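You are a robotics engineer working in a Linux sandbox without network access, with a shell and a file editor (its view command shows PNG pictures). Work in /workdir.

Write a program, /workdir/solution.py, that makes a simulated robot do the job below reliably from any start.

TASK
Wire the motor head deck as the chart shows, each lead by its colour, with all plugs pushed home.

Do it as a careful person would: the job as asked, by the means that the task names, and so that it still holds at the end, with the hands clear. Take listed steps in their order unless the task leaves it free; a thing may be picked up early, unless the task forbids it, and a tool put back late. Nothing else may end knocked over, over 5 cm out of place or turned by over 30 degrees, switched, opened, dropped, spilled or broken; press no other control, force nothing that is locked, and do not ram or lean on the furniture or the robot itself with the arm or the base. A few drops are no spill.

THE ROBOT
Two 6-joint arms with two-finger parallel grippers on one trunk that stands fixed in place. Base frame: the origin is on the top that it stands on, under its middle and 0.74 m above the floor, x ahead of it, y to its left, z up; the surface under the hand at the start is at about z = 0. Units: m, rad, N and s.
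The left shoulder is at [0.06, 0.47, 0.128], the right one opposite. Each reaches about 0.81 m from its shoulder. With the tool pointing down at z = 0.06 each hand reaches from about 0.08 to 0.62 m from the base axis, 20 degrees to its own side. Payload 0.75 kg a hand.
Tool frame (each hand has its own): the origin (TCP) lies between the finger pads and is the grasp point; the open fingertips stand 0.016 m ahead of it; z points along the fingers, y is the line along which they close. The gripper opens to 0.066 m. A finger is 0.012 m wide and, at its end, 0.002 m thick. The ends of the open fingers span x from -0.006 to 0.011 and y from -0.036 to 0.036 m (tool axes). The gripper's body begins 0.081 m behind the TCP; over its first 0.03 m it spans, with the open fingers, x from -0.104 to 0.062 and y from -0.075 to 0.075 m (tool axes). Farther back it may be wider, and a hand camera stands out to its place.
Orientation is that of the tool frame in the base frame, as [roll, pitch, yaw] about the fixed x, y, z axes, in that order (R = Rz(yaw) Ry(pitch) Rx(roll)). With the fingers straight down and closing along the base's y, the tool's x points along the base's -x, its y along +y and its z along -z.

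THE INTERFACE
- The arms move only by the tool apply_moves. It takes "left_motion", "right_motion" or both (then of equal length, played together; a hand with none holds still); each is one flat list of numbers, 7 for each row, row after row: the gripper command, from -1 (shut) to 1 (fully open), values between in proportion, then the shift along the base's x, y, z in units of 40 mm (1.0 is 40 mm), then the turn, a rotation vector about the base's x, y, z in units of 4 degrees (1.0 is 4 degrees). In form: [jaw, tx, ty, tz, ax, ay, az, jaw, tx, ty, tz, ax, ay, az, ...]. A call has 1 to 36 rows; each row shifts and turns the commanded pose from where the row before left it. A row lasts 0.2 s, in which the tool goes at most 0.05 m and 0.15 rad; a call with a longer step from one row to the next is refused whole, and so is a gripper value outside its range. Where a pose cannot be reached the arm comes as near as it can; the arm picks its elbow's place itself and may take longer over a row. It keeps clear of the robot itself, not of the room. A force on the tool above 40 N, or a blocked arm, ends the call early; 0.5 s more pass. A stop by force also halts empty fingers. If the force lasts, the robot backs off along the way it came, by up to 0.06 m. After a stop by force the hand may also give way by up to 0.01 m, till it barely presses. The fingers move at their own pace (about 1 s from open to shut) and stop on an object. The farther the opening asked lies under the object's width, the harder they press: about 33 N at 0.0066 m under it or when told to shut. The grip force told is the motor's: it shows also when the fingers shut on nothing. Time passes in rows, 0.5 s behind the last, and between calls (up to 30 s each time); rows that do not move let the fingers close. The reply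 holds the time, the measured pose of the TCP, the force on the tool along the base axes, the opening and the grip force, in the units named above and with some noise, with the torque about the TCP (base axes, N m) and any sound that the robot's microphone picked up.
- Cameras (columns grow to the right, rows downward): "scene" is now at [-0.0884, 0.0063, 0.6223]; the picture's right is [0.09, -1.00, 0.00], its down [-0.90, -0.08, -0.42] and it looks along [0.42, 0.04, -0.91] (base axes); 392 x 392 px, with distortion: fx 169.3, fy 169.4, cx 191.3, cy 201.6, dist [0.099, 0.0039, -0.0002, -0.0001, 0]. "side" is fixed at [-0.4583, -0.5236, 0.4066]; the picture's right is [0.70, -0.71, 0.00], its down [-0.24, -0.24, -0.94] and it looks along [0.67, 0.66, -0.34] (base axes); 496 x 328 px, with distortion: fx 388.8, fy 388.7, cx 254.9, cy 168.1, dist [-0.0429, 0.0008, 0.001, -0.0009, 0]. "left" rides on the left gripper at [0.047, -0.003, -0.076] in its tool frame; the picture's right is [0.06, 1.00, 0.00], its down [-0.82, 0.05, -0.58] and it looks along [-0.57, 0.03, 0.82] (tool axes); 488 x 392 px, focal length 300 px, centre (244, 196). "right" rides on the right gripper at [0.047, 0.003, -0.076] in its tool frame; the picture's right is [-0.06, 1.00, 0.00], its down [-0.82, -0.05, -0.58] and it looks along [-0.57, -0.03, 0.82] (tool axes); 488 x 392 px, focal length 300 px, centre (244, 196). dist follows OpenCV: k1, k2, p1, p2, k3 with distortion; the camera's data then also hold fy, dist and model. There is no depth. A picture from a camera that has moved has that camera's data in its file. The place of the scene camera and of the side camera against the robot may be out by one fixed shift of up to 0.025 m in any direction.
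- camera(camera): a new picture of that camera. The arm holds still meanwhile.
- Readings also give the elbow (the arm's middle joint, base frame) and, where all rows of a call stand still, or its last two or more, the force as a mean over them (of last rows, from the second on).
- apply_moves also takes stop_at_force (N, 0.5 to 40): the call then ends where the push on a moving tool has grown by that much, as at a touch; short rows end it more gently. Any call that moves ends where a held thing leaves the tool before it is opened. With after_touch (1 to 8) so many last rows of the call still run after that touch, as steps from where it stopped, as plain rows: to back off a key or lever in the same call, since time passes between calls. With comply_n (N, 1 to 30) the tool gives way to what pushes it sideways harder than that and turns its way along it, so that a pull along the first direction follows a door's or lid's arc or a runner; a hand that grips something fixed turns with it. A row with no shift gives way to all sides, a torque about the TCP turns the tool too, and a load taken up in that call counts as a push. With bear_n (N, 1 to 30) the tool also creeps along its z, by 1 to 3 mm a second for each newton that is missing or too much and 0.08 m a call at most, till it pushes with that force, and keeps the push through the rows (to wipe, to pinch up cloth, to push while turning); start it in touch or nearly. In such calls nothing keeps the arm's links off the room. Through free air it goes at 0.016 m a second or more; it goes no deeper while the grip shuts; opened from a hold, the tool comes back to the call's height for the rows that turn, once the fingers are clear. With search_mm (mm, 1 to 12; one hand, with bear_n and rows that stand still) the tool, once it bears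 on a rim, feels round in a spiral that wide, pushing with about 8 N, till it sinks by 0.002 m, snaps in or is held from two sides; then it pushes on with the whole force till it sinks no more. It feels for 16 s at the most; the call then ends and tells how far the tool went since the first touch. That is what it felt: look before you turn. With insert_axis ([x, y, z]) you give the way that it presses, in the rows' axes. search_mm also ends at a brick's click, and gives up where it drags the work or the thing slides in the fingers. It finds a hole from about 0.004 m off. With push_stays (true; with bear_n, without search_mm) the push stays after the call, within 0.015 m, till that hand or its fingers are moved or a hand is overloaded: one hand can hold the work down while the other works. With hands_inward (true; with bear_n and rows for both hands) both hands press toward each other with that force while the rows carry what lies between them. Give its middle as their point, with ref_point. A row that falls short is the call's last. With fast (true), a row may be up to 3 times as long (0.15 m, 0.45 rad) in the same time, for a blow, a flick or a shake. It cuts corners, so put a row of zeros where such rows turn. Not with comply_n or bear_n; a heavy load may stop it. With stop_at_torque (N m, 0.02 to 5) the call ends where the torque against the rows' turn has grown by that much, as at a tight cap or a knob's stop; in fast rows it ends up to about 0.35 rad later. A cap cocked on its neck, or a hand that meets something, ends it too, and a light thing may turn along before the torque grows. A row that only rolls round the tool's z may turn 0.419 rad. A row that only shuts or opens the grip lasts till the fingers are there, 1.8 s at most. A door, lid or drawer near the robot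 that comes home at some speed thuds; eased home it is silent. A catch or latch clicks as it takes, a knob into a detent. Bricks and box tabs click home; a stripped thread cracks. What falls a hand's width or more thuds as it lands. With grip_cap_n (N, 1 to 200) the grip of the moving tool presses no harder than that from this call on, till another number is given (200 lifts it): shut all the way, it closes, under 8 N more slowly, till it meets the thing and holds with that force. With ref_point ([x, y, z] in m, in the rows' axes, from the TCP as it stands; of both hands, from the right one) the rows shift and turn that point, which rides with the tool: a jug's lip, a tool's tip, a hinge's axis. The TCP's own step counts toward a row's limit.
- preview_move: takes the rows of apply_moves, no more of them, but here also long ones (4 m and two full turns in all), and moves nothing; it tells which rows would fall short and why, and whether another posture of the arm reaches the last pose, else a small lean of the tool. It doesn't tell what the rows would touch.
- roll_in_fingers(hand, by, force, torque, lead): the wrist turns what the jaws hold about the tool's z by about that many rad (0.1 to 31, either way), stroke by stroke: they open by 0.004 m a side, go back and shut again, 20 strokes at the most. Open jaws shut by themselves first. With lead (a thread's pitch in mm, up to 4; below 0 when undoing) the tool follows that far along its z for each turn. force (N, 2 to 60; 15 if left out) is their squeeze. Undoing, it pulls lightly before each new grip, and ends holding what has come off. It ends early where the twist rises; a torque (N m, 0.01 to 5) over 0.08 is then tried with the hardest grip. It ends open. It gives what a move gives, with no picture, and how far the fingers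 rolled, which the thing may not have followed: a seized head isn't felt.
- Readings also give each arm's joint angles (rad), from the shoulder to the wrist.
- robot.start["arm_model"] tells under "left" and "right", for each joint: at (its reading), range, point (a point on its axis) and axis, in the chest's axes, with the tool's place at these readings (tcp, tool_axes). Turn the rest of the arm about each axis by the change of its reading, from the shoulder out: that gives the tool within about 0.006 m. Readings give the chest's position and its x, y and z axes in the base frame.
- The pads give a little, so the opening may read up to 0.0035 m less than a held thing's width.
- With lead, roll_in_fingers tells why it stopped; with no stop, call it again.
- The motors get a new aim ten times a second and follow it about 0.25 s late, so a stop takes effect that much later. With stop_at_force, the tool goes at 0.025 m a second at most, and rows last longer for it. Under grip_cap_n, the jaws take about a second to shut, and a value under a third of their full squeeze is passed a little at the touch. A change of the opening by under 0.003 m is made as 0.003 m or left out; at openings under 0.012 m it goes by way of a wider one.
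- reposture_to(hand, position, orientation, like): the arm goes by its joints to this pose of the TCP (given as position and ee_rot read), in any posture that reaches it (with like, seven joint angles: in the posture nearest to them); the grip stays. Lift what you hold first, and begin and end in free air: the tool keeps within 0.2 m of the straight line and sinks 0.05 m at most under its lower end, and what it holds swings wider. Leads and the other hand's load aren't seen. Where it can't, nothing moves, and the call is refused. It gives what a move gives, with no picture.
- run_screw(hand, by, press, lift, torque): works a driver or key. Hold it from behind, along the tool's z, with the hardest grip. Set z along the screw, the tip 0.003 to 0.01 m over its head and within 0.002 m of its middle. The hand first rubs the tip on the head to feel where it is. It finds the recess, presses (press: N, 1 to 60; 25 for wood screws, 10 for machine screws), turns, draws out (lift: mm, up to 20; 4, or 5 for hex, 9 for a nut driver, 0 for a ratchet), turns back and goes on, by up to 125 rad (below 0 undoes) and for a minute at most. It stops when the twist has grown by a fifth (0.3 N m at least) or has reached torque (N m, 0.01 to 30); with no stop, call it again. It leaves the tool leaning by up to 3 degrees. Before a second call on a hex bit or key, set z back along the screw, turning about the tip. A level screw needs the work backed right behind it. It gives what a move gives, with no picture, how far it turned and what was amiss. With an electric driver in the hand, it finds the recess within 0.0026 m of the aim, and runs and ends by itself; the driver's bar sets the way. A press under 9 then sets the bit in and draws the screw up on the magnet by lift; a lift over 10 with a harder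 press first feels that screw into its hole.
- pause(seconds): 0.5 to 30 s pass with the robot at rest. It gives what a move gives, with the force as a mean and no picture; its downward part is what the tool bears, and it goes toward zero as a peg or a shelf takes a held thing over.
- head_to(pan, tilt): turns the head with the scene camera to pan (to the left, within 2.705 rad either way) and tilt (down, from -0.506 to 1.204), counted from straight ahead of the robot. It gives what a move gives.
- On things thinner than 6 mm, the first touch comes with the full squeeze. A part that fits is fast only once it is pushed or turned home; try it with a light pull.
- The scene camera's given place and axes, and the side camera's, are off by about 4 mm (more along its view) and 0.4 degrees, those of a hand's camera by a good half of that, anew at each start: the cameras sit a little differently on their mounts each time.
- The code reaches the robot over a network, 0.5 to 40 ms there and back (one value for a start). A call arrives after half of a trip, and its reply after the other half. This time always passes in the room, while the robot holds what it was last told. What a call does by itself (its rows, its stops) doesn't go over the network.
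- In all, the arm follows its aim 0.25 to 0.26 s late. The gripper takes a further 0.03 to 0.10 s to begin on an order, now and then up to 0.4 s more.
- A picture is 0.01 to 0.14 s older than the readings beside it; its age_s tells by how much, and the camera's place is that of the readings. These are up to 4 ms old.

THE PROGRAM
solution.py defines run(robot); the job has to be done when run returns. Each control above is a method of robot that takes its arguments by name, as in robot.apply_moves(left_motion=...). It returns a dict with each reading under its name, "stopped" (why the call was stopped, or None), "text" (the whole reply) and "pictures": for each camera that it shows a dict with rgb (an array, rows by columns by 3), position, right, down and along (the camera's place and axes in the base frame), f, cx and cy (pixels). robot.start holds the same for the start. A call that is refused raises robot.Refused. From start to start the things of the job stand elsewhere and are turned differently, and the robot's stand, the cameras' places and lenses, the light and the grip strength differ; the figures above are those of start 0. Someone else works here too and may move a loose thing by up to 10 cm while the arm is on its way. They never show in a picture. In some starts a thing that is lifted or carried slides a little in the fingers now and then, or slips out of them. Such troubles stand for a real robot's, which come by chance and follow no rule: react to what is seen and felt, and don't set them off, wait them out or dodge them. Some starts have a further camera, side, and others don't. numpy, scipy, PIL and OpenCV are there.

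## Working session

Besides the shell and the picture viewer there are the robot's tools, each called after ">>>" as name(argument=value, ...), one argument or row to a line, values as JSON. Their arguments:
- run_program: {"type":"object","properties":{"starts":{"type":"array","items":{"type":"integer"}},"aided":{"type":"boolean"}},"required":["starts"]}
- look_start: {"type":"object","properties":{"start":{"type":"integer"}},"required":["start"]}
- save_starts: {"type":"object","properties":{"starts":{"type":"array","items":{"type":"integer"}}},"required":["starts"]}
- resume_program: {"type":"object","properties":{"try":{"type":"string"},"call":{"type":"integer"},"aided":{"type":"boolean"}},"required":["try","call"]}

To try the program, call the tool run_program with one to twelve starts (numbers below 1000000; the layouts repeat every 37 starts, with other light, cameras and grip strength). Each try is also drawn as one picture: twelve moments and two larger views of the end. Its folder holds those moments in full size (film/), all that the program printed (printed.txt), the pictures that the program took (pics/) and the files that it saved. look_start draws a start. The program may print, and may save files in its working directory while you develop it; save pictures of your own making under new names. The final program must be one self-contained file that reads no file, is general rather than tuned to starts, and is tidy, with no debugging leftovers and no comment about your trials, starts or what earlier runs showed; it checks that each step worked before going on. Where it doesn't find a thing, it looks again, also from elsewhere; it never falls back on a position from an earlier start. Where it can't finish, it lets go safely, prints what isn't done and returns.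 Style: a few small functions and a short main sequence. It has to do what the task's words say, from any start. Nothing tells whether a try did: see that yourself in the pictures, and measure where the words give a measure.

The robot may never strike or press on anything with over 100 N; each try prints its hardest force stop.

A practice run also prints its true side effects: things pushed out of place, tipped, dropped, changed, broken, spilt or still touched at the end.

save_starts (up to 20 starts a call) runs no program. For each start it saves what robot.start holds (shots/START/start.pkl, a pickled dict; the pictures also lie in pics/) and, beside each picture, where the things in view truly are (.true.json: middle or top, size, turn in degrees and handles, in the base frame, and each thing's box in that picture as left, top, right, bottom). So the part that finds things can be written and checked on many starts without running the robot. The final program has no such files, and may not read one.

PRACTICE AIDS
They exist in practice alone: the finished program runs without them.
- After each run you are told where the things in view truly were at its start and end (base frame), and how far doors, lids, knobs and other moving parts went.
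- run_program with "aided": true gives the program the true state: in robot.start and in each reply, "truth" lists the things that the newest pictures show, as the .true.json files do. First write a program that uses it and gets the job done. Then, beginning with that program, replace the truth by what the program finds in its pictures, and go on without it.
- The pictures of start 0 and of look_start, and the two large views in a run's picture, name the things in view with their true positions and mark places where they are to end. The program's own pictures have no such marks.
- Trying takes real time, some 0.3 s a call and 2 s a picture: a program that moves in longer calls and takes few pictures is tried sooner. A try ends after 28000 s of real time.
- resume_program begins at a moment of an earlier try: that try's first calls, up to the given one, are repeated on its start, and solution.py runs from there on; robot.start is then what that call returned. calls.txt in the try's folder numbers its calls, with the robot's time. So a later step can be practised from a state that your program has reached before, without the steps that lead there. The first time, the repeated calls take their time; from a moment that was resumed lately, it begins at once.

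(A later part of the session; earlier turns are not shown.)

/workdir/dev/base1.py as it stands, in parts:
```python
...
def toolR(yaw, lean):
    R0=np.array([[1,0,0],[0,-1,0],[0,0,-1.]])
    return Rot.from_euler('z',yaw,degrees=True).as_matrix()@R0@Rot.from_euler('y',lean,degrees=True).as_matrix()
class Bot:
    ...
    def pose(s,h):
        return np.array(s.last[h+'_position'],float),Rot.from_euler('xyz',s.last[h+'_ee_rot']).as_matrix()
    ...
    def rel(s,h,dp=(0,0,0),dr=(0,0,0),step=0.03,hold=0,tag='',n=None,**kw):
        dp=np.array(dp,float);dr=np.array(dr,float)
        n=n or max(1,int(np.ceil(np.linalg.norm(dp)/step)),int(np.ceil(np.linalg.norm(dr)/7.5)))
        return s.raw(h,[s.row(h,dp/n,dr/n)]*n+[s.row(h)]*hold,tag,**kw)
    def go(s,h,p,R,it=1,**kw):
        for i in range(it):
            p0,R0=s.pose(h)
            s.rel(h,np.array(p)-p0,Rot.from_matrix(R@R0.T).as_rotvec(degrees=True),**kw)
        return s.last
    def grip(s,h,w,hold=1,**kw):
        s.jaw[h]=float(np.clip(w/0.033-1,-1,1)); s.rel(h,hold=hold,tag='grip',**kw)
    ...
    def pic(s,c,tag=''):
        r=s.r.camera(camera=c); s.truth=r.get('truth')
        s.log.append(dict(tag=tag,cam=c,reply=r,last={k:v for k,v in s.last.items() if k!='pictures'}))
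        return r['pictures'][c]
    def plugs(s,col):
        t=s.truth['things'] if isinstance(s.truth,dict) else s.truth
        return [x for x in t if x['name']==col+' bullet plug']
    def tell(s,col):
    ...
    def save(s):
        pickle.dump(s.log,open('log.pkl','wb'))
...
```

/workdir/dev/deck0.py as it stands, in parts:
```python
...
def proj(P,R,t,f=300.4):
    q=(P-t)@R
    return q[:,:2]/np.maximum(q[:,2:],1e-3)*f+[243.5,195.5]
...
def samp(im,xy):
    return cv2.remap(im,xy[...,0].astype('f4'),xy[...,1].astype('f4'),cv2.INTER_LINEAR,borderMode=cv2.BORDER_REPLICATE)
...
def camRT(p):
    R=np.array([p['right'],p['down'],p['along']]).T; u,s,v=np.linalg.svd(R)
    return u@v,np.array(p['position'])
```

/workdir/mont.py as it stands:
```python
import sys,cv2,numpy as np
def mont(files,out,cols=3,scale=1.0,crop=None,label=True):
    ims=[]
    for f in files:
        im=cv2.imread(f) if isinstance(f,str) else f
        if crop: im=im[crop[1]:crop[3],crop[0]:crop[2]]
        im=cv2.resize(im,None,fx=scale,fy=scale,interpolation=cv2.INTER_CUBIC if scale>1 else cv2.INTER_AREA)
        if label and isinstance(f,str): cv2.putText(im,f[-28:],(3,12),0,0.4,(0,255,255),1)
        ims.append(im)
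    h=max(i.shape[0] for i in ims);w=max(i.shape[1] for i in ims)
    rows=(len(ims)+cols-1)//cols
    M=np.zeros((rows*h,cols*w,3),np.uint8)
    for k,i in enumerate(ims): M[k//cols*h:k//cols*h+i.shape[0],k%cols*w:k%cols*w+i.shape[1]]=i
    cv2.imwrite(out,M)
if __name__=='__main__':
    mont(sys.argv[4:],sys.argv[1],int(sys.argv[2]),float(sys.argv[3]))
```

View /workdir/tmp/a.png

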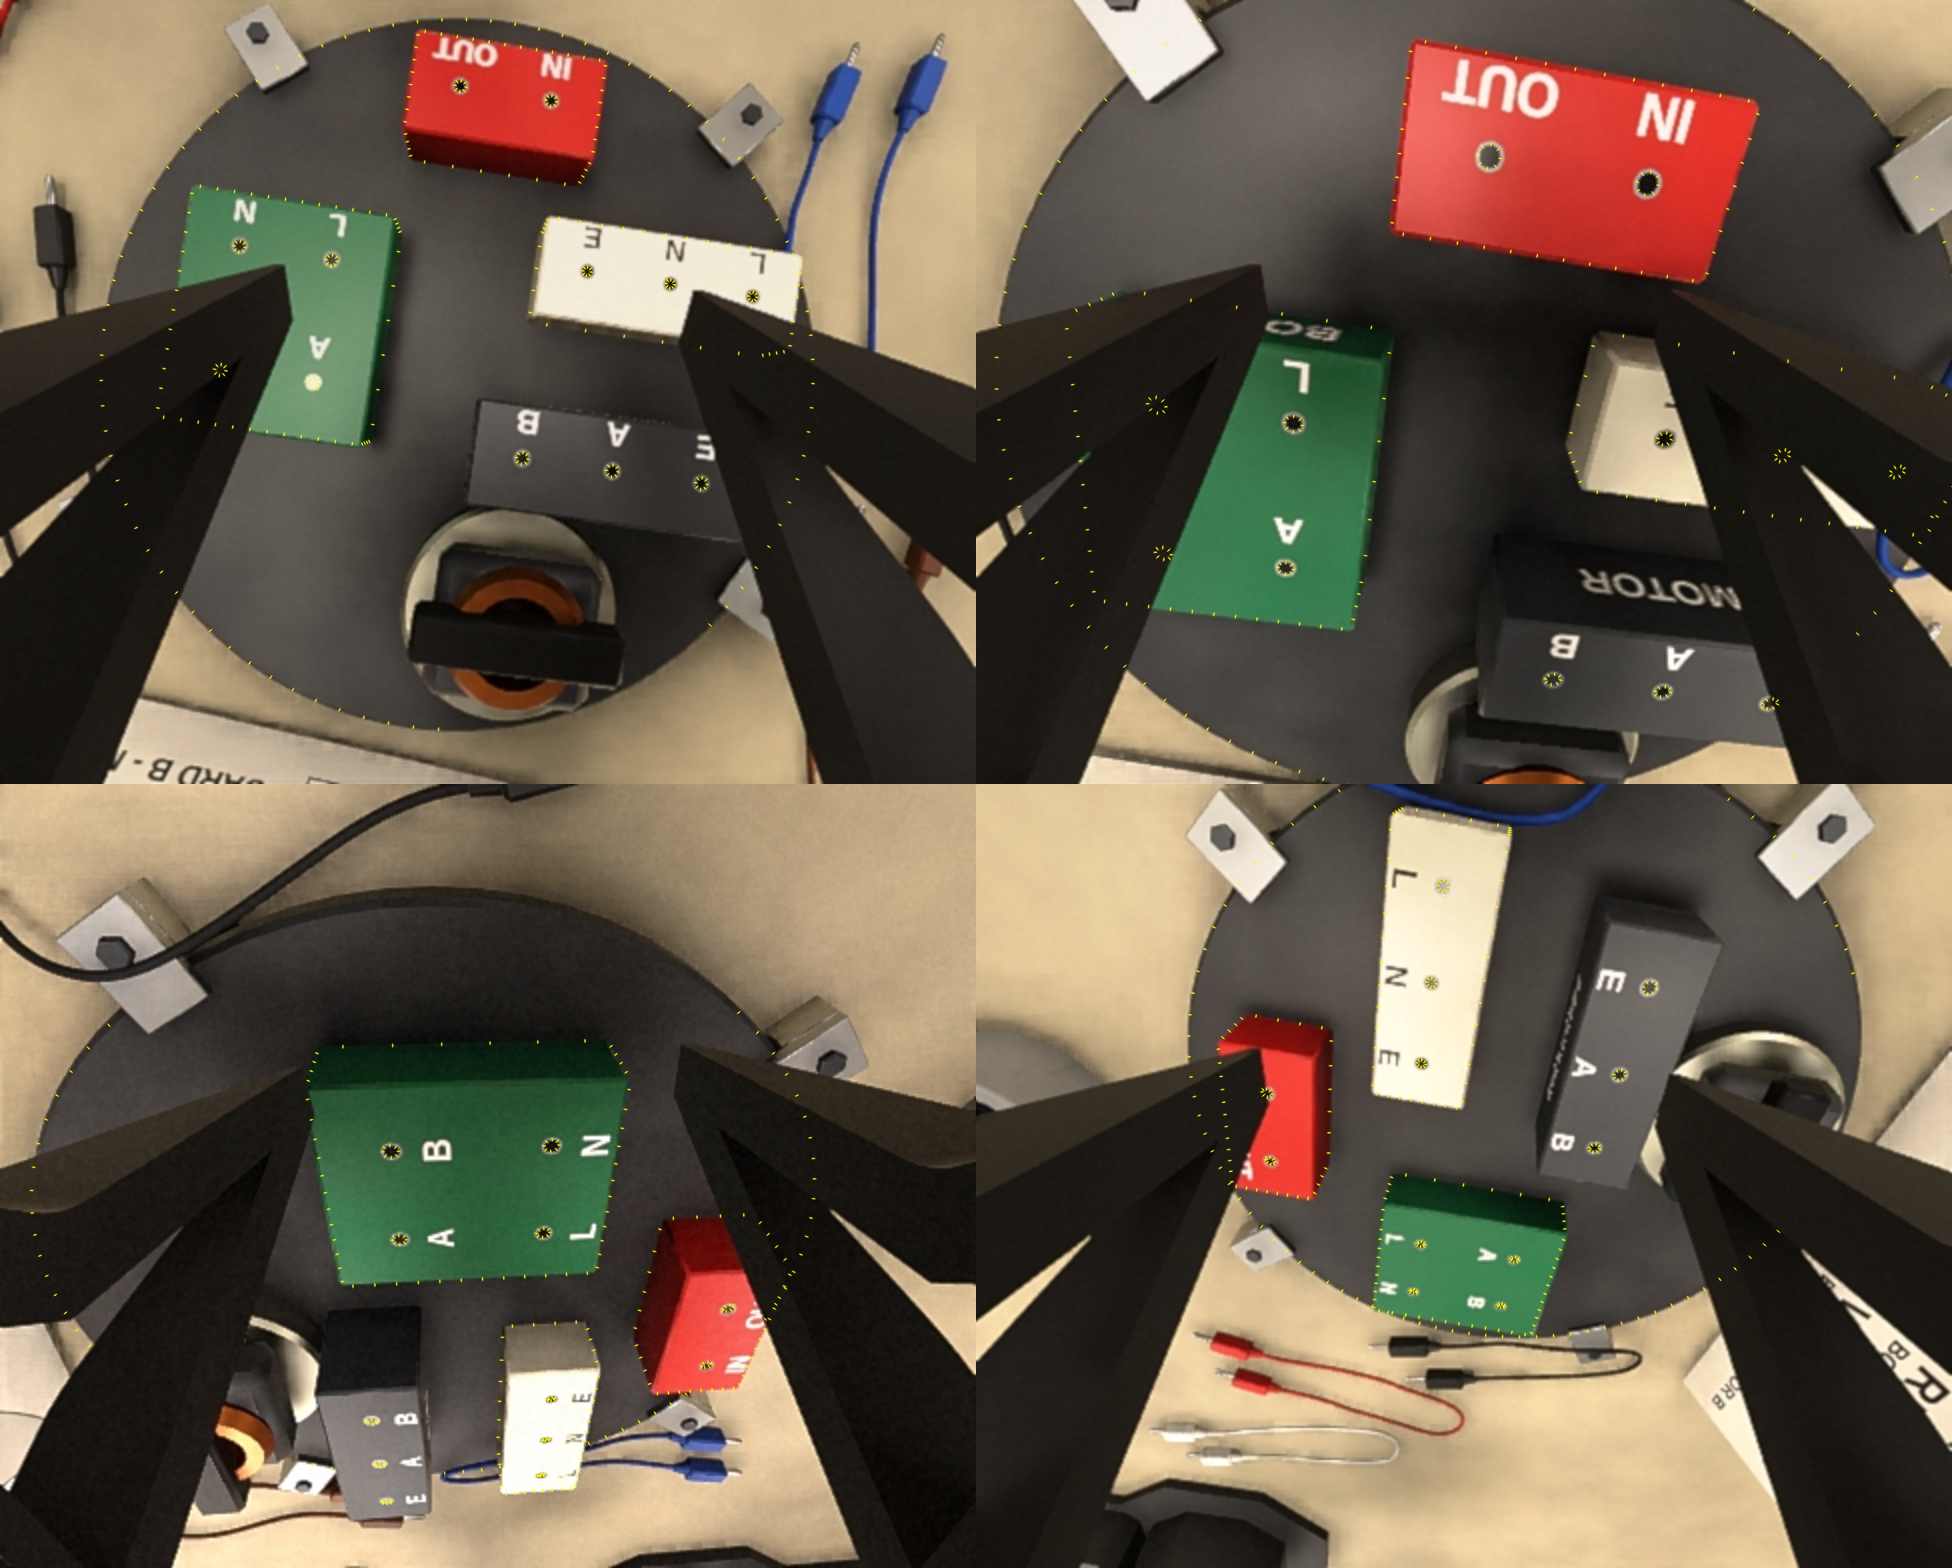

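```bash
cd /workdir; cat > dev/kin0.py <<'E'
import numpy as np
from scipy.spatial.transform import Rotation as Rot
def rx(a): c,s=np.cos(a),np.sin(a); return np.array([[1,0,0],[0,c,-s],[0,s,c]])
def ry(a): c,s=np.cos(a),np.sin(a); return np.array([[c,0,s],[0,1,0],[-s,0,c]])
def rz(a): c,s=np.cos(a),np.sin(a); return np.array([[c,-s,0],[s,c,0],[0,0,1]])
T0=np.array([[0,0,1],[0,1,0],[-1,0,0.]])
def chain(q,sg):
    q=np.array(q); 
    if len(q)==7: q=q[[0,1,3,4,5,6]]
    R=np.eye(3); p=np.array([.06,.47*sg,.128]); pts=[];axs=[]
    for ax,f,a,off in (([0,0,-sg],rz,-sg*q[0],(0,0,0)),([0,1,0],ry,q[1],(.05955,0,.3)),([0,1,0],ry,q[2],(.2,0,0)),([-sg,0,0],rx,-sg*q[3],(.1,0,0)),([0,1,0],ry,q[4],(.1047,0,0)),([-sg,0,0],rx,-sg*q[5],(.095,0,0))):
        pts.append(p);axs.append(R@ax); R=R@f(a); p=p+R@off
    return p,R@T0,np.array(pts),np.array(axs)
E
cat > dev/fit1.py <<'E'
import sys; sys.path[:0]=['.','dev']
from deck0 import *
from kin0 import *
from scipy.optimize import least_squares
g,V=pickle.load(open('tmp/views1.pkl','rb'))
D=[]
for l,R,t in V:
    h=l['cam']; sg=1 if h=='left' else -1; L=l['last']; q=np.array(L[h+'_joint angles'])[[0,1,3,4,5,6]]
    p0=np.array(L[h+'_position']);R0=Rot.from_euler('xyz',L[h+'_ee_rot']).as_matrix()
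    p,Rt,pts,axs=chain(q,sg); Rc,tc=camRT(l['reply']['pictures'][h])
    if len(D)%9==0: print(h,(p-p0)*1e3,Rot.from_matrix(Rt@R0.T).as_rotvec(degrees=True),R0.T@(tc-p0),Rot.from_matrix(R0.T@Rc).as_rotvec())
    ms=[(0.8,(pts[1]+pts[2])/2,1),(0.7,(pts[2]+pts[4])/2,2),(0.2,pts[4],3),(0.75,pts[5]+Rt@[-.015,0,0],5)]
    tau=np.array([sum(m*9.81*np.dot(np.cross(c-pts[j],[0,0,-1]),axs[j]) for m,c,k in ms if k>=j) for j in range(6)])
    J=np.r_[axs.T,np.cross(axs,tc-pts).T]
    D.append(dict(sg=sg,R=R,t=t,Rc=Rc,tc=tc,J=J,tau=tau,q=q,R0=R0,F=L[h+'_ft_force'],T=L[h+'_torque']))
def res(x,mode,show=False):
    Rd=rz(x[2]); out=[]
    for d in D:
        o=5+(24 if d['sg']<0 else 0); a=x[o:o+24]
        dq=a[:6]+(a[6:12]*d['tau'] if mode>0 else 0)+(a[18:24]*np.tanh(d['tau']/0.03) if mode>1 else 0)
        e=d['J']@dq+np.r_[d['Rc']@a[12:15],d['Rc']@a[15:18]]
        m=np.r_[Rot.from_matrix(Rd@d['R']@d['Rc'].T).as_rotvec(),Rd@d['t']*x[4]+[x[0],x[1],x[3]]-d['tc']]
        out+=list((m-e)/([.005]*3+[.001]*3))
        if show: print(d['sg'],np.degrees(m[:3]).round(1),(m[3:]*1e3).round(1),'res',np.degrees((m-e)[:3]).round(1),((m-e)[3:]*1e3).round(1),d['tau'].round(2)[1:])
    for o in(5,29): out+=list(x[o:o+24]/([.03]*6+[.03]*6+[.004]*3+[.002]*3+[.02]*6))
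    return np.array(out+[x[3]/.003])
for mode in(0,1,2):
    r=least_squares(res,np.r_[.24,.05,-.05,0,1,np.zeros(48)],args=(mode,),loss='soft_l1')
    e=r.fun[:6*len(D)].reshape(-1,6); print('mode',mode,np.degrees(e[:,:3].std(0)*.005),e[:,3:].std(0),r.x[:5])
    for o in(5,29): a=r.x[o:o+24]; print(' off',np.degrees(a[:6]).round(2),'sag',np.degrees(a[6:12]).round(2),'cam',np.degrees(a[12:15]).round(2),(a[15:18]*1e3).round(1),'bl',np.degrees(a[18:]).round(2))
res(r.x,2,True)
E
python3 dev/fit1.py
```

```text
left [-241.467   330.1189  -59.1741] [72.6701 53.1295  0.067 ] [ 0.0465 -0.0031 -0.0755] [-0.4876 -0.4641  1.4598]
left [-198.85    387.5452  -97.8823] [80.0912 41.1473 -0.0925] [ 0.0466 -0.0028 -0.0752] [-0.4892 -0.4647  1.4596]
left [-202.2428  454.0371  -67.6406] [82.1322 36.6933  0.0049] [ 0.0464 -0.0026 -0.0753] [-0.4896 -0.4641  1.4586]
right [-249.7118 -487.8288  -61.2611] [-80.1353  40.9503   0.0714] [ 0.0471  0.0023 -0.0758] [-0.4657 -0.4977  1.5746]
right [-176.52   -524.1013 -124.9188] [-85.1568  28.7113   0.0378] [ 0.0466  0.0034 -0.0757] [-0.4706 -0.4986  1.5745]
mode 0 [0.6052 0.5123 1.4608] [3.2336 2.3223 2.2546] [ 0.2378  0.0472 -0.0175  0.0138  0.9976]
 off [ 1.94 -0.76  0.25  1.23  0.38 -2.02] sag [ 0.  0.  0. -0.  0. -0.] cam [ 0.17  2.1  -3.95] [-4.4 -0.  -5.2] bl [ 0. -0.  0.  0. -0.  0.]
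 off [ 3.23 -1.89  0.94  2.29 -0.15 -4.12] sag [ 0. -0. -0.  0. -0.  0.] cam [-0.02  2.54 -2.7 ] [-2.7  1.7 -7.7] bl [0. 0. 0. 0. 0. 0.]
mode 1 [0.57   0.4626 1.1495] [2.0337 1.9337 2.187 ] [ 0.2392  0.0499 -0.0219  0.0115  0.9851]
 off [ 1.43  0.25  0.65  0.81  8.6  -2.42] sag [ 0.   -0.15  0.2   4.06 12.04 -0.85] cam [ 0.11  2.14 -3.44] [-4.7 -0.8 -0.6] bl [-0.  0.  0.  0. -0.  0.]
 off [ 3.2  -1.13  0.08  2.22  0.88 -4.12] sag [ 0.   -0.02  0.03  0.76  1.12 -0.23] cam [-0.03  2.39 -2.52] [-2.1  0.6 -4.2] bl [0. 0. 0. 0. 0. 0.]
mode 2 [0.545  0.4533 1.1247] [2.0274 1.9897 2.0501] [ 0.2417  0.0506 -0.0196  0.0114  0.9878]
 off [ 1.19  0.16  0.54  0.89  7.77 -2.44] sag [-0.   -0.09  0.19  3.62 11.91  0.23] cam [ 0.16  2.12 -3.24] [-4.5 -0.7 -0.2] bl [ 0.   -0.33 -0.09  0.19 -0.98 -0.23]
 off [ 3.01 -1.04 -0.42  2.34  0.39 -4.15] sag [-0.    0.09  0.01  1.95  0.17  0.54] cam [ 0.1   2.56 -2.93] [-2.4  0.6 -3.6] bl [-0.   -0.63 -0.29 -0.1  -0.17 -0.23]
1 [-0.1  2.3  3.5] [1.5 1.3 9.3] res [-0.2  1.4 -0.3] [ 1.5 -1.  -0.3] [ 3.48 -0.82  0.01 -0.75 -0.09]
1 [-0.1  1.9  4.7] [ 0.8 -1.9  9.2] res [0.1 1.1 0.6] [-0.9 -1.2 -0.1] [ 1.39 -2.04  0.06 -0.76 -0.09]
1 [-0.   2.4  3.8] [0.4 1.6 9.8] res [ 0.4  1.2 -0. ] [ 0.9  0.9 -1.5] [ 3.79 -1.12  0.02 -0.77 -0.1 ]
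1 [-0.9  2.3  4.5] [0.3 1.8 7.6] res [-0.   0.7  0.8] [ 1.7  3.9 -0.3] [ 1.67 -1.87  0.01 -0.77 -0.1 ]
1 [-1.9  5.5  4.3] [5.7 6.  3.4] res [0.1 0.2 0.7] [-0.2 -0.7 -4.2] [-2.63 -2.83  0.32 -0.41  0.08]
-1 [3.7 3.2 3.2] [-5.3 -6.  17. ] res [ 0.8  0.8 -1.4] [ 0.3 -4.6  2.2] [ 0.83 -2.03 -0.03 -0.77 -0.1 ]
1 [-2.1  5.   4.5] [2.1 2.7 4.1] res [-0.7  0.   2. ] [ 2.3 -1.8 -0.1] [-2.98 -2.38  0.27 -0.53  0.08]
-1 [2.7 3.7 3.2] [ 3.  -2.9 12.5] res [-0.1  0.6 -1.4] [ 3.2 -2.1  1.1] [ 0.89 -2.02  0.02 -0.77  0.05]
1 [0.2 2.4 2.7] [1.1 2.1 8.3] res [ 0.2  1.2 -0.5] [ 3.2 -1.4 -1.1] [ 4.92  0.22 -0.07 -0.74 -0.09]
1 [-0.4  2.3  3.5] [-0.2  1.3  7.8] res [ 0.2  0.8 -0.2] [ 0.2 -0.9 -0.7] [ 3.44 -0.52 -0.01 -0.77 -0.1 ]
1 [-1.3  2.2  3.6] [-2.2  2.3  4.7] res [-0.2  0.   0.1] [-2.5  3.1  0.4] [ 2.4  -0.83 -0.   -0.77 -0.11]
1 [-1.7  2.5  4. ] [-2.3  3.1  3.4] res [-0.8  0.4  0.5] [0.4 2.7 0.8] [ 0.55 -1.3  -0.01 -0.77 -0.05]
1 [-1.9  2.6  4.1] [-2.1  4.1  1.2] res [-0.8  0.4  0.4] [-0.  -0.6  0.2] [ 0.06 -1.34  0.01 -0.77  0.05]
1 [-2.2  3.4  4.5] [-0.7  1.2  3.1] res [-1.5 -0.   1.4] [ 3.8 -0.2  4.4] [-2.13 -1.92  0.08 -0.72  0.07]
1 [-1.6  1.5  3.2] [-1.   7.7  1.2] res [-1.   0.3 -1.1] [-2.5  2.1  0.7] [ 3.29 -0.5   0.   -0.76  0.04]
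1 [-1.2  1.   2.8] [-0.2  7.7  2.2] res [-1.1  0.2 -1.6] [-2.4  4.   1.5] [ 4.69 -0.19  0.01 -0.73  0.03]
1 [-2.   2.2  3.5] [ 0.7  9.1 -0.4] res [-1.   0.4 -0.3] [-1.2  2.   2.1] [ 2.5  -0.78 -0.   -0.77  0.1 ]
1 [-1.8  2.5  3.9] [-1.8  5.7  1.2] res [-0.7  0.5  0.1] [-0.2  0.5 -0.2] [ 1.31 -1.07  0.   -0.78  0.05]
1 [-1.   2.2  3.9] [-1.1  1.2  6.7] res [-0.1  0.5  0.2] [-1.2  0.5 -0.5] [ 2.   -1.03  0.   -0.77 -0.1 ]
1 [-0.9  2.5  3.6] [1.8 1.2 4.9] res [ 0.3  0.4 -0. ] [-1.9  0.5 -0.2] [ 3.05 -0.58  0.   -0.77 -0.1 ]
1 [-1.5  1.8  2.6] [3.2 2.3 7.1] res [-0.1 -0.2 -1.3] [-4.9 -0.1  1.8] [ 6.18  0.72  0.03 -0.76 -0.05]
1 [-1.1  3.1  3.7] [3.8 1.3 5.3] res [0.3 0.6 0.7] [ 2.  -0.6  0.2] [ 1.6  -0.99 -0.   -0.77 -0.06]
1 [-0.3  2.2  3.5] [0.1 1.6 8.3] res [-0.3  1.2 -0.2] [ 1.  -1.5 -0.9] [ 2.82 -0.74  0.   -0.76 -0.08]
-1 [8.3 2.  4.6] [  2.7 -14.9  25.3] res [ 0.9 -0.2  1.5] [ 4.6 -0.4 -0.4] [ 5.96  0.74 -0.1  -0.74 -0.09]
-1 [5.  3.6 4.4] [ 0.3 -8.3 19.4] res [-0.   0.5  0.6] [ 0.7  0.2 -3.3] [ 3.91 -0.35 -0.01 -0.77 -0.1 ]
-1 [1.7 3.7 4.5] [-4.3 -5.1 16.6] res [-0.  -0.1 -0.1] [-1.3 -2.   2.5] [ 2.81 -0.72  0.   -0.77 -0.11]
-1 [2.2 3.3 3.9] [-2.3 -4.7 13.9] res [-0.2 -0.  -0.9] [-2.4  0.5  1.4] [ 0.71 -1.26 -0.01 -0.76 -0.05]
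-1 [3.  3.3 3.8] [ 2.4 -1.9 10.6] res [-0.2  0.2 -1. ] [-1.1  3.4 -0.8] [ 0.21 -1.33  0.01 -0.77  0.05]
-1 [3.4 0.1 2.1] [-0.1 -1.7 10.7] res [ 0.1 -0.4 -3.5] [ 2.2 -1.1 -0.8] [-2.02 -1.97  0.09 -0.71  0.07]
-1 [3.1 5.5 4.7] [ 6.1 -5.   9.5] res [0.8 0.2 1.6] [-2.2 -0.9 -0.2] [ 3.52 -0.4   0.   -0.77  0.04]
-1 [2.8 6.4 4.8] [ 8.9 -5.2 11. ] res [0.4 0.6 2.4] [ 0.7 -4.  -0.7] [ 5.14  0.06  0.01 -0.75  0.03]
-1 [2.2 4.8 4.6] [ 6.6 -0.4  8.1] res [0.8 0.2 0.7] [0.2 0.1 1.6] [ 2.86 -0.65 -0.   -0.77  0.1 ]
-1 [3.  3.4 4.2] [ 2.7 -3.4 10.8] res [-0.  -0.2 -0.4] [-1.3  1.6 -0.7] [ 1.39 -1.03  0.   -0.77  0.05]
-1 [3.9 3.6 4.2] [-2.6 -5.7 18.1] res [-0.1  0.5 -0. ] [-1.6  0.8 -1.8] [ 2.36 -0.9  -0.   -0.77 -0.1 ]
-1 [2.1 4.  4.9] [-5.  -1.7 17.2] res [-0.   0.1  0.4] [-1.6 -0.4  1.6] [ 3.96 -0.24  0.02 -0.77 -0.1 ]
-1 [1.7 4.4 5.8] [-2.6  2.2 17.3] res [-0.6 -0.1  1.4] [-0.4  0.6  0.3] [ 6.3   0.82  0.05 -0.76 -0.07]
-1 [2.7 2.1 4.1] [-5.6 -2.  17.1] res [ 0.1  0.1 -1.1] [ 2.6  0.  -0.1] [ 1.56 -1.01 -0.   -0.77 -0.08]
-1 [7.  2.9 3.2] [ 2.2 -9.  15.5] res [0.4 1.4 0.3] [ 0.8  4.2 -8.4] [ 2.53 -0.78  0.   -0.77 -0.06]
```

```bash
cd /workdir; sed -i 's/(\[0,1,0\],ry,q\[2\],/([0,1,0],ry,q[2]-np.pi\/2,/' dev/kin0.py; python3 dev/fit1.py | cut -c1-170 | awk 'NR<15 || NR%2==0'
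```

```text
left [0.0121 0.1707 0.164 ] [0.0082 0.0235 0.0712] [ 0.0465 -0.0031 -0.0755] [-0.4876 -0.4641  1.4598]
left [-0.6388  0.027  -0.108 ] [ 0.0179  0.0586 -0.1617] [ 0.0466 -0.0028 -0.0752] [-0.4892 -0.4647  1.4596]
left [-0.1206 -0.038   0.0907] [-0.0731  0.0561 -0.0748] [ 0.0464 -0.0026 -0.0753] [-0.4896 -0.4641  1.4586]
right [0.0213 0.4188 0.0454] [-0.0236 -0.0632  0.0239] [ 0.0471  0.0023 -0.0758] [-0.4657 -0.4977  1.5746]
right [0.0071 0.1518 0.3756] [ 0.1258 -0.0441  0.0465] [ 0.0466  0.0034 -0.0757] [-0.4706 -0.4986  1.5745]
mode 0 [0.3013 0.2702 0.1393] [0.8729 0.9591 1.0532] [0.2438 0.0492 0.0039 0.0067 0.9948]
 off [-1.27 -0.44  0.46  3.05 -0.44  3.76] sag [-0. -0.  0.  0. -0.  0.] cam [-0.26 -0.09 -0.11] [ 0.3 -2.4 -0.5] bl [ 0.  0.  0. -0. -0.  0.]
 off [-1.74 -0.95  0.19  4.29 -0.43 -7.5 ] sag [-0. -0.  0.  0.  0.  0.] cam [0.04 0.1  0.05] [-2.4 -0.3 -5.6] bl [0. 0. 0. 0. 0. 0.]
mode 1 [0.2963 0.2246 0.1297] [0.9147 0.9371 1.0397] [0.2442 0.0489 0.0036 0.0068 0.9937]
 off [-1.28 -0.24 -0.16  2.97 -0.54  3.7 ] sag [-0.   -0.01  0.16 -0.9  -0.83 -0.06] cam [-0.27 -0.09 -0.11] [ 0.4 -2.1 -0.9] bl [ 0. -0.  0. -0. -0. -0.]
 off [-1.8  -0.93 -0.12  4.3  -0.37 -7.53] sag [ 0.   -0.    0.07  0.23  0.53 -0.08] cam [0.02 0.1  0.05] [-2.4 -0.4 -5.1] bl [0. 0. 0. 0. 0. 0.]
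mode 2 [0.2975 0.2225 0.1267] [0.9187 0.9331 1.0373] [0.2441 0.0489 0.0036 0.0068 0.994 ]
 off [-1.28 -0.17 -0.17  2.96 -0.54  3.72] sag [ 0.   -0.01  0.18 -1.05 -0.6  -0.02] cam [-0.26 -0.09 -0.11] [ 0.4 -2.1 -0.9] bl [-0.   -0.08 -0.07  0.03 -0.04 -0.26]
 off [-1.79 -0.68 -0.09  4.31 -0.38 -7.52] sag [-0.    0.    0.07  0.53  0.63 -0.  ] cam [0.03 0.1  0.05] [-2.4 -0.4 -5.1] bl [-0.   -0.29 -0.04 -0.06 -0.01 -0.12]
1 [-0.2  1.9  6. ] [ 2.3 -4.1  5.7] res [ 0.2 -0.1  0.1] [ 0.3 -1.   0.8] [ 6.9   3.47 -0.18 -0.14 -0.  ]
1 [-0.9  2.3  5.8] [ 2.6 -2.4  4.1] res [-0.2  0.1 -0.1] [0.5 0.8 0.5] [ 7.19  3.65 -0.02 -0.01 -0.  ]
-1 [3.7 3.3 4.6] [ 0.1 -9.9 13.5] res [0.8 0.  0.2] [-0.1 -1.8  0.4] [ 6.52  3.66  0.1   0.04 -0.  ]
-1 [2.7 3.7 4.5] [ 9.7 -5.7  9. ] res [-0.3  0.3  0.1] [0.  0.1 0.8] [ 6.61  3.7  -0.06  0.09  0.  ]
1 [-0.5  2.3  4.8] [ 2.5 -1.5  4.9] res [ 0.1 -0.  -0. ] [-0.1 -0.1  0. ] [ 7.7   3.74 -0.14 -0.07 -0.  ]
1 [-1.8  2.5  5.4] [-2.4 -0.2  0.3] res [-0.1  0.  -0.1] [ 0.  -0.   0.1] [5.74 3.88 0.04 0.09 0.  ]
1 [-2.2  3.3  5.8] [-3.2  0.2 -0.4] res [ 0.2 -0.  -0.2] [ 0.7 -1.4  1.4] [ 3.68  3.89 -0.23  0.24  0.  ]
1 [-1.3  1.   4.2] [ 1.8  5.7 -0.8] res [ 0.1 -0.  -0. ] [-1.   0.7 -0.9] [ 8.41  3.53  0.06 -0.25  0.  ]
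1 [-1.8  2.5  5.2] [-1.7  4.1 -1.9] res [ 0.   0.1 -0.1] [-0.   0.2 -0.3] [ 6.24  3.86 -0.04  0.04  0.  ]
1 [-0.9  2.5  4.9] [ 5.6 -2.7  1.9] res [ 0.1  0.1 -0. ] [ 0.3 -0.5 -0.5] [ 7.4   3.77  0.08 -0.05 -0.  ]
1 [-1.2  3.1  5.1] [ 7.3 -1.4  2.3] res [ 0.1 -0.1 -0.1] [-0.3 -0.7  0.1] [6.48 3.89 0.01 0.07 0.01]
-1 [8.3 2.1 6. ] [  6.9 -17.   22.8] res [ 1.3 -0.6 -0.1] [ 0.2 -1.3  3.9] [ 8.61  3.39 -0.23 -0.08 -0.  ]
-1 [1.7 3.8 5.8] [-1.  -9.8 13.5] res [ 0.1 -0.3  0. ] [-1.8  0.1  0.1] [ 7.39  3.86  0.17  0.03 -0.  ]
-1 [3.  3.3 5.1] [10.1 -5.4  7.5] res [-0.1  0.4  0. ] [2.1 1.  0.3] [ 5.45  3.91 -0.09  0.13  0.  ]
-1 [3.  5.5 6. ] [11.9 -7.8  6.6] res [ 0.1 -0.2  0.1] [-1.2 -0.9 -2. ] [ 7.62  3.7   0.01 -0.11  0.  ]
-1 [2.2 4.8 6. ] [12.3 -2.2  5.1] res [0.2 0.1 0.1] [ 0.2 -1.  -1.1] [ 7.3   3.79 -0.01 -0.04  0.01]
-1 [3.8 3.6 5.5] [ 1.6 -9.8 15.1] res [-0.1 -0.   0.1] [ 0.1  0.1 -0.3] [ 7.08  3.82  0.   -0.   -0.  ]
-1 [1.6 4.5 7.1] [-1.4 -0.7 14.3] res [-0.3  0.3 -0.4] [0.2 2.4 0.5] [ 8.82  3.33  0.12 -0.15 -0.  ]
-1 [6.9 3.  4.6] [  8.1 -12.3  12.8] res [-0.2  0.3  0. ] [ 1.1 -0.1 -1.5] [ 7.03  3.72 -0.29 -0.09  0.03]
```

```bash
cd /workdir; cat >> dev/kin0.py <<'E'
def ik(p,R,sg,near):
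    w=p-R[:,2]*.1997-[.06,.47*sg,.128]
    a=np.arctan2(w[1],w[0]); r=np.hypot(w[0],w[1]); d=np.hypot(r,w[2]); U=np.hypot(.05955,.3)
    el=np.arctan2(w[2],r)
    q2=np.pi/2-el-np.arccos(np.clip((U*U+d*d-.09)/(2*U*d),-1,1))-np.arctan2(.05955,.3)
    pitch=-el+np.arccos(np.clip((.09+d*d-U*U)/(.6*d),-1,1))
    M=(rz(a)@ry(pitch)).T@R@T0.T
    best=None
    for s in(1,-1):
        q5=s*np.arccos(np.clip(M[0,0],-1,1)); q4=np.arctan2(s*M[1,0],-s*M[2,0]); q6=np.arctan2(s*M[0,1],s*M[0,2])
        q=np.array([-sg*a,q2,pitch-q2+np.pi/2,-sg*q4,q5,-sg*q6])
        q[[3,5]]=near[[3,5]]+(q[[3,5]]-near[[3,5]]+np.pi)%(2*np.pi)-np.pi
        if best is None or abs(q-near).sum()<abs(best-near).sum(): best=q
    return best
CAL0={1:(np.radians([-1.27,-0.44,0.46,3.05,-0.44,3.76]),np.radians([-.26,-.09,-.11]),np.array([.3,-2.4,-.5])/1e3),
     -1:(np.radians([-1.74,-0.95,0.19,4.29,-0.43,-7.5]),np.radians([.04,.1,.05]),np.array([-2.4,-.3,-5.6])/1e3)}
E
cat > dev/t2.py <<'E'
import sys; sys.path[:0]=['.','dev']
from deck0 import *
from kin0 import *
from mont import mont
L=[l for l in pickle.load(open('runs/003_start0/log.pkl','rb')) if l['cam'] in('left','right')][4:8]
L+=[l for l in pickle.load(open('runs/005_start0/log.pkl','rb')) if l['cam'] in('left','right')][2:4]
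ims=[]
for l in L:
    h=l['cam']; sg=1 if h=='left' else -1; q=np.array(l['last'][h+'_joint angles'])[[0,1,3,4,5,6]]
    p,Rt,_,_=chain(q,sg); print(abs(ik(p,Rt,sg,q)-q).max())
    p1,R1,_,_=chain(q+CAL0[sg][0],sg); Rc,tc=camRT(l['reply']['pictures'][h])
    tc=p1+R1@Rt.T@(tc-p+Rc@CAL0[sg][2]); Rc=R1@Rt.T@Rc@Rot.from_rotvec(CAL0[sg][1]).as_matrix()
    print('true tcp',p1,Rot.from_matrix(R1).as_euler('xyz',degrees=True))
    T=l['reply']['truth']; T=T['things'] if isinstance(T,dict) else T
    x=[x for x in T if x['name']==('blue' if sg>0 else 'red')+' bullet plug'][0]
    hd=np.radians(x['yaw']-90); d=np.array([np.cos(hd),np.sin(hd),0]); n=np.array([-d[1],d[0],0])
    A,B=np.meshgrid(np.arange(40,-40,-.1),np.arange(15,-15,-.1),indexing='ij')
    W=np.array([*x['centre'][:2],.0055+.004])+(A[...,None]*d+B[...,None]*n)/1e3
    uv=proj(W.reshape(-1,3),Rc,tc).reshape(*A.shape,2)
    im=samp(l['reply']['pictures'][h]['rgb'][...,::-1].copy(),uv)
    for a in range(-40,40,5): cv2.line(im,(0,400-a*10),(300 if a%10==0 else 30,400-a*10),(0,255,255)); cv2.putText(im,str(a),(0,400-a*10),0,.4,(0,0,255))
    cv2.line(im,(150,0),(150,800),(0,255,255))
    ims.append(im)
mont(ims,'tmp/a.png',6)
E
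python3 dev/t2.py; python3 -c "
from mont import mont
import cv2,numpy as np
f=['runs/005_start0/pics/047_left.png','runs/005_start0/pics/044_left.png','runs/003_start0/pics/025_left.png']
g=lambda i:(255*(i/255.)**.55).astype('u1')
mont([g(cv2.imread(f[0]))[90:330,170:320],g(cv2.imread(f[1]))[90:330,170:320],g(cv2.imread(f[2]))[130:370,190:340]],'tmp/b.png',3,4)"
```

```text
2.220446049250313e-16
true tcp [0.0927 0.2116 0.0945] [ 179.4889  -35.8731 -172.021 ]
3.3306690738754696e-16
true tcp [ 0.094  -0.1682  0.0983] [ 170.9877  -35.6176 -173.6385]
8.881784197001252e-16
true tcp [0.0905 0.2138 0.0436] [-179.0685  -21.5292 -172.9002]
4.440892098500626e-16
true tcp [ 0.0926 -0.1674  0.0458] [ 173.632   -21.4905 -175.5127]
1.3877787807814457e-16
true tcp [0.0861 0.2276 0.0172] [179.5593 -31.7592 172.3013]
2.220446049250313e-16
true tcp [0.0852 0.2299 0.0179] [178.9504 -32.1581 172.2888]
```

View /workdir/tmp/a.png

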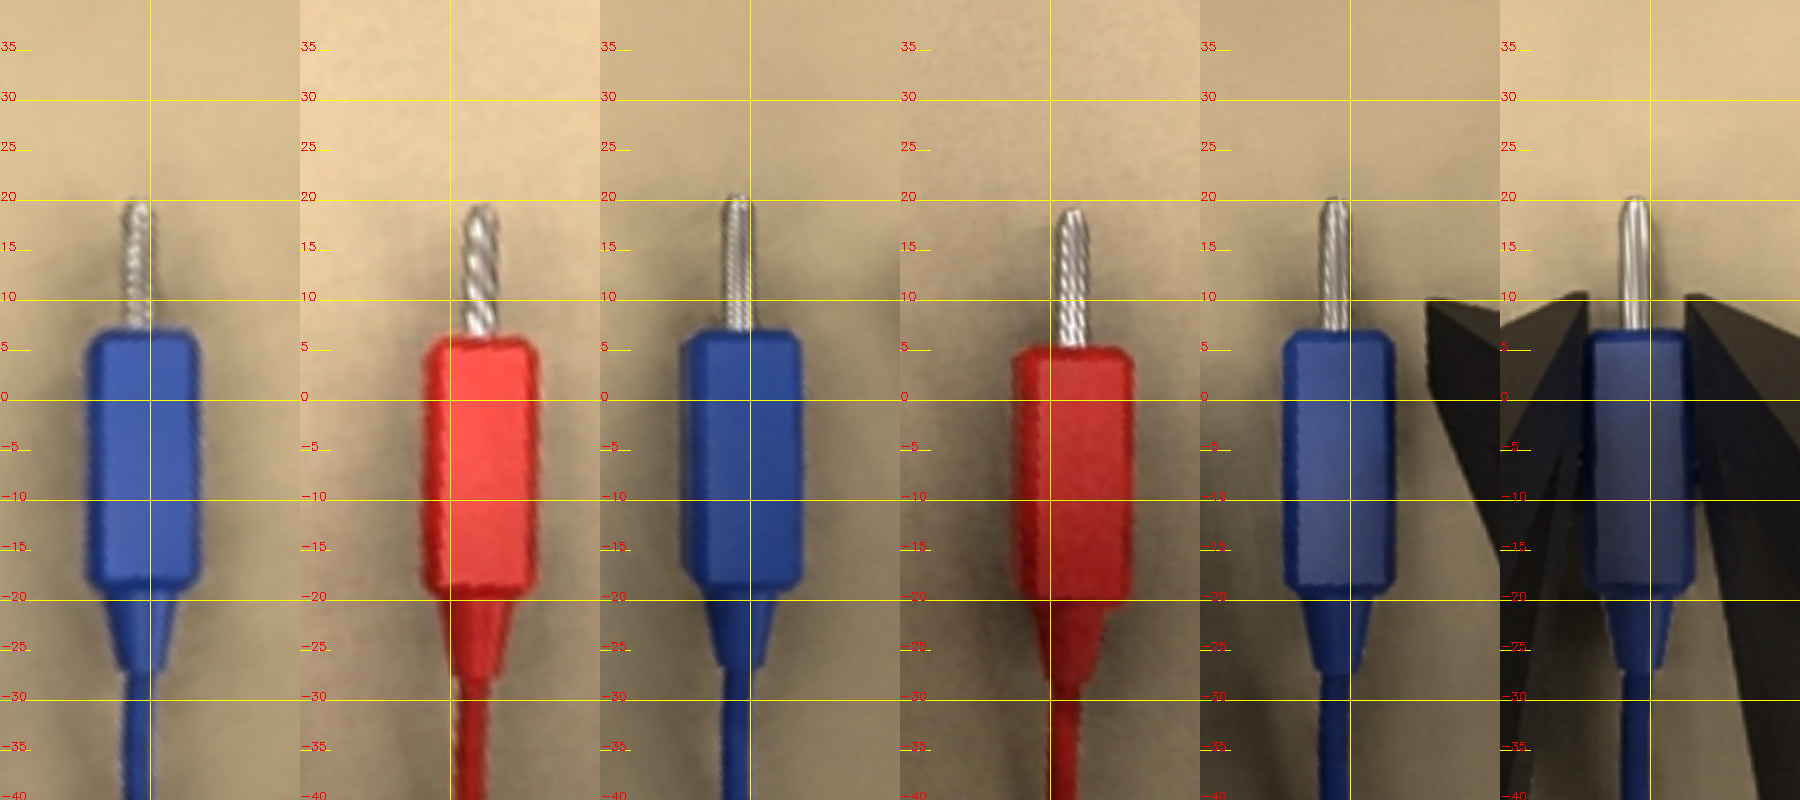

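View /workdir/tmp/b.png

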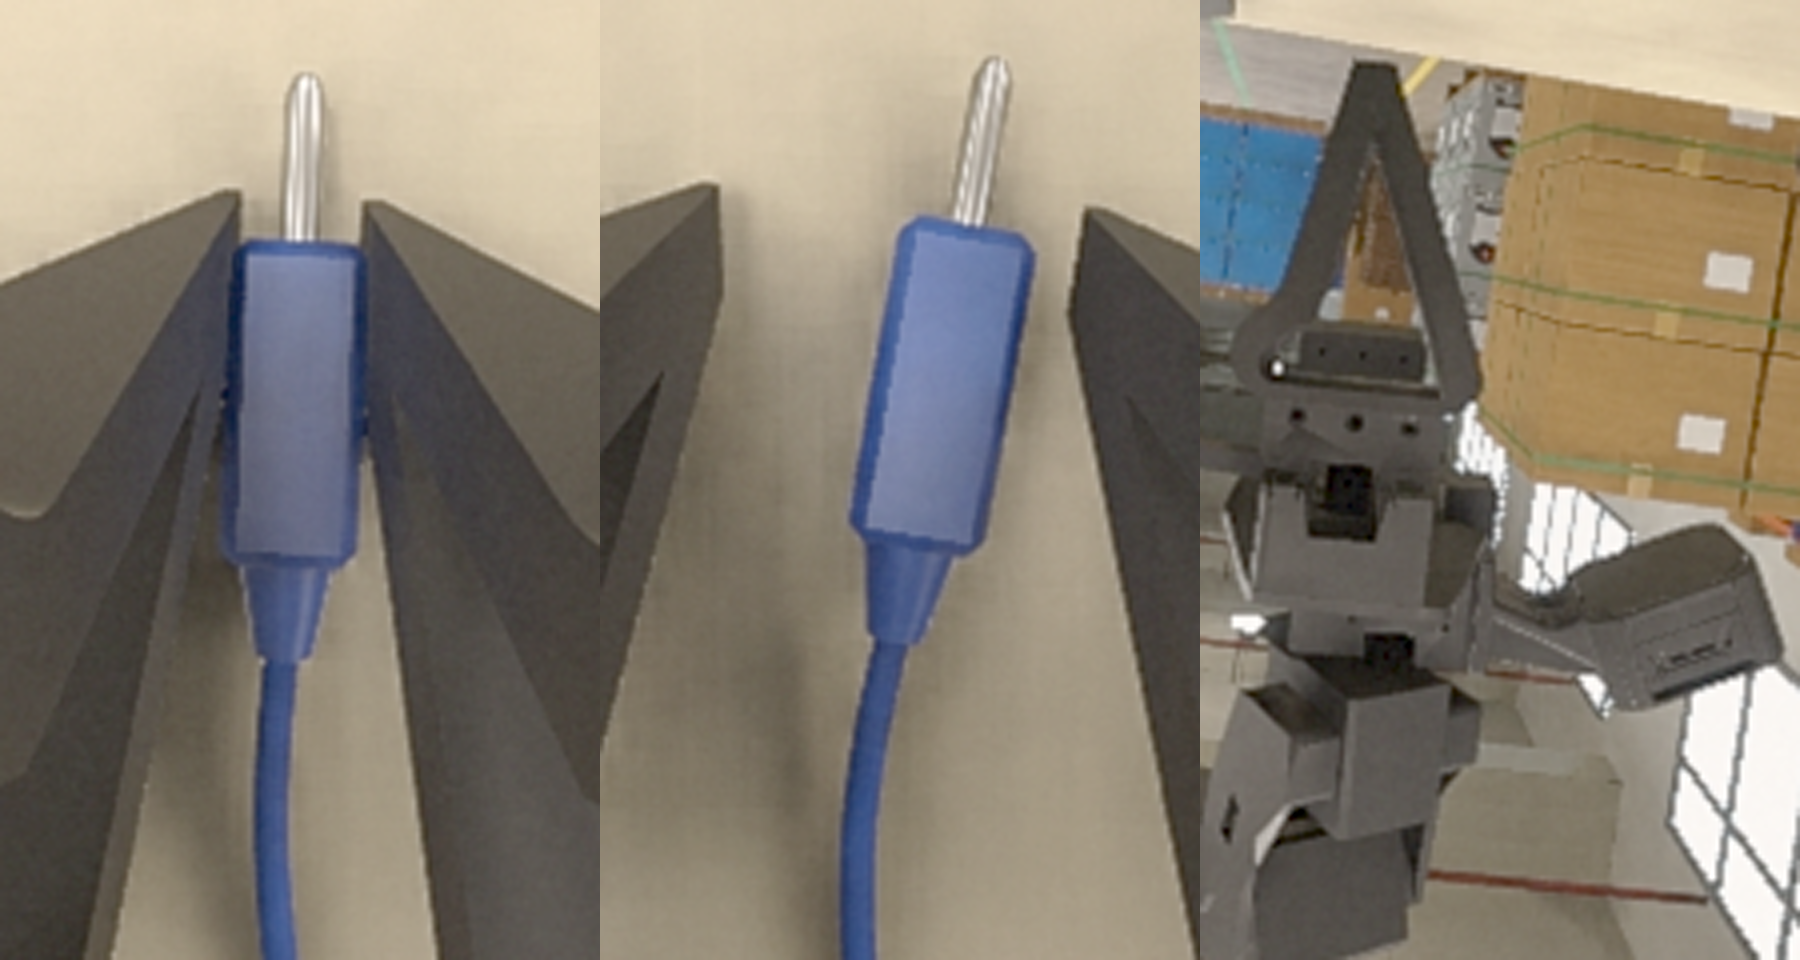

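```bash
cd /workdir; cat > dev/base2.py <<'E'
SG={'left':1,'right':-1}
class CBot(Bot):
    def q(s,h):
        p,R=s.pose(h); return ik(p,R,SG[h],np.array(s.last[h+'_joint angles'])[[0,1,3,4,5,6]])
    def true(s,h):
        return chain(s.q(h)+CAL0[SG[h]][0],SG[h])[:2]
    def goto(s,h,p,R,it=1,**kw):
        q=ik(np.array(p,float),R,SG[h],s.q(h))-CAL0[SG[h]][0]
        return s.go(h,*chain(q,SG[h])[:2],it=it,**kw)
    def report(s,h,tag):
        p,R=s.true(h); L=s.last
        extra={k:v for k,v in L.items() if not k.startswith(('left_','right_','chest','head','left joints','right joints','stopped')) and k not in('text','t','truth','pictures')}
        print('t=%.1f'%L['t'],tag,h[0],(p*1e3).round(1),'F',L[h+'_ft_force'],'w',L[h+'_gripper_width'],(L['stopped'] or '')[:90],extra or '')
        s.log.append(dict(tag=tag,cam=None,last={k:v for k,v in L.items() if k!='pictures'}))
    def tell(s,col,h='left'):
        x=min(s.plugs(col),key=lambda x:np.linalg.norm(np.array(x['centre'])-s.true(h)[0]))
        print('   truth',x['centre'],x.get('yaw'),x.get('tilt')); return x
def deckpt(x,y,z): return np.array([0.2438,0.0492,0.0067])+rz(0.0039)@np.array([x,y,z])*0.9948e-3
E
cat > dev/e7.py <<'E'
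def run(robot):
    b=CBot(robot); h='left'
    b.goto('right',[0.25,-0.2,0.22],toolR(180,0))
    b.goto(h,[0.2,0.2,0.2],toolR(180,0))
    d=np.array([np.cos(np.radians(165)),np.sin(np.radians(165)),0])
    tip=np.array([0.082,0.2335,0])+0.020*d
    R=toolR(165,30); pad=np.array([0.002,0,0.011])
    g=tip-d*0.035+[0,0,0.008]
    b.jaw[h]=-0.2
    b.goto(h,g-R@pad+[0,0,0.03],R,it=2)
    b.goto(h,g-R@pad+[0,0,0.003],R,it=2)
    b.goto(h,g-R@pad,R,it=1)
    b.grip(h,0,hold=4)
    b.pic(h); b.tell('blue')
    b.rel(h,[0,0,0.05])
    R=toolR(90,-55)
    b.goto(h,[0.2,0.23,0.07],R,it=1)
    b.goto(h,[0.2,0.23,0.05],R,it=1,grip_cap_n=6,hold=2)
    b.pic(h); b.tell('blue')
    b.rel(h,[0,0,-0.03],n=10,stop_at_force=4,tag='touch')
    b.pic(h); b.tell('blue')
    for i in range(7):
        b.rel(h,[0,0.005,-0.0015],n=2,tag='drag')
        b.pic(h); x=b.tell('blue')
        if x['tilt']>18 and i>1: break
    b.rel(h,[0,0,0.03],grip_cap_n=200,hold=2)
    b.pic(h); x=b.tell('blue')
    lean=55-x['tilt']
    R=toolR(90,-lean)
    b.goto(h,[0.2,0.2,0.12],R,it=2)
    b.pic(h); x=b.tell('blue')
    off=np.array(x['centre'])+[0.0037,0,-0.024]-b.true(h)[0]; print('off',off, R.T@off)
    S=deckpt(-41.7,72.3,38.1); print(S)
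    b.goto(h,S-off+[0,0,0.02],R,it=2)
    b.goto('right',[0.12,0.04,0.12],toolR(225,-20))
    b.goto(h,S-off+[0,0,0.004],R,it=3,hold=1)
    b.pic(h); x=b.tell('blue'); b.pic('right')
    b.save()
E
cat dev/base1.py dev/kin0.py dev/base2.py dev/e7.py > solution.py
```

```text
(no output)
```

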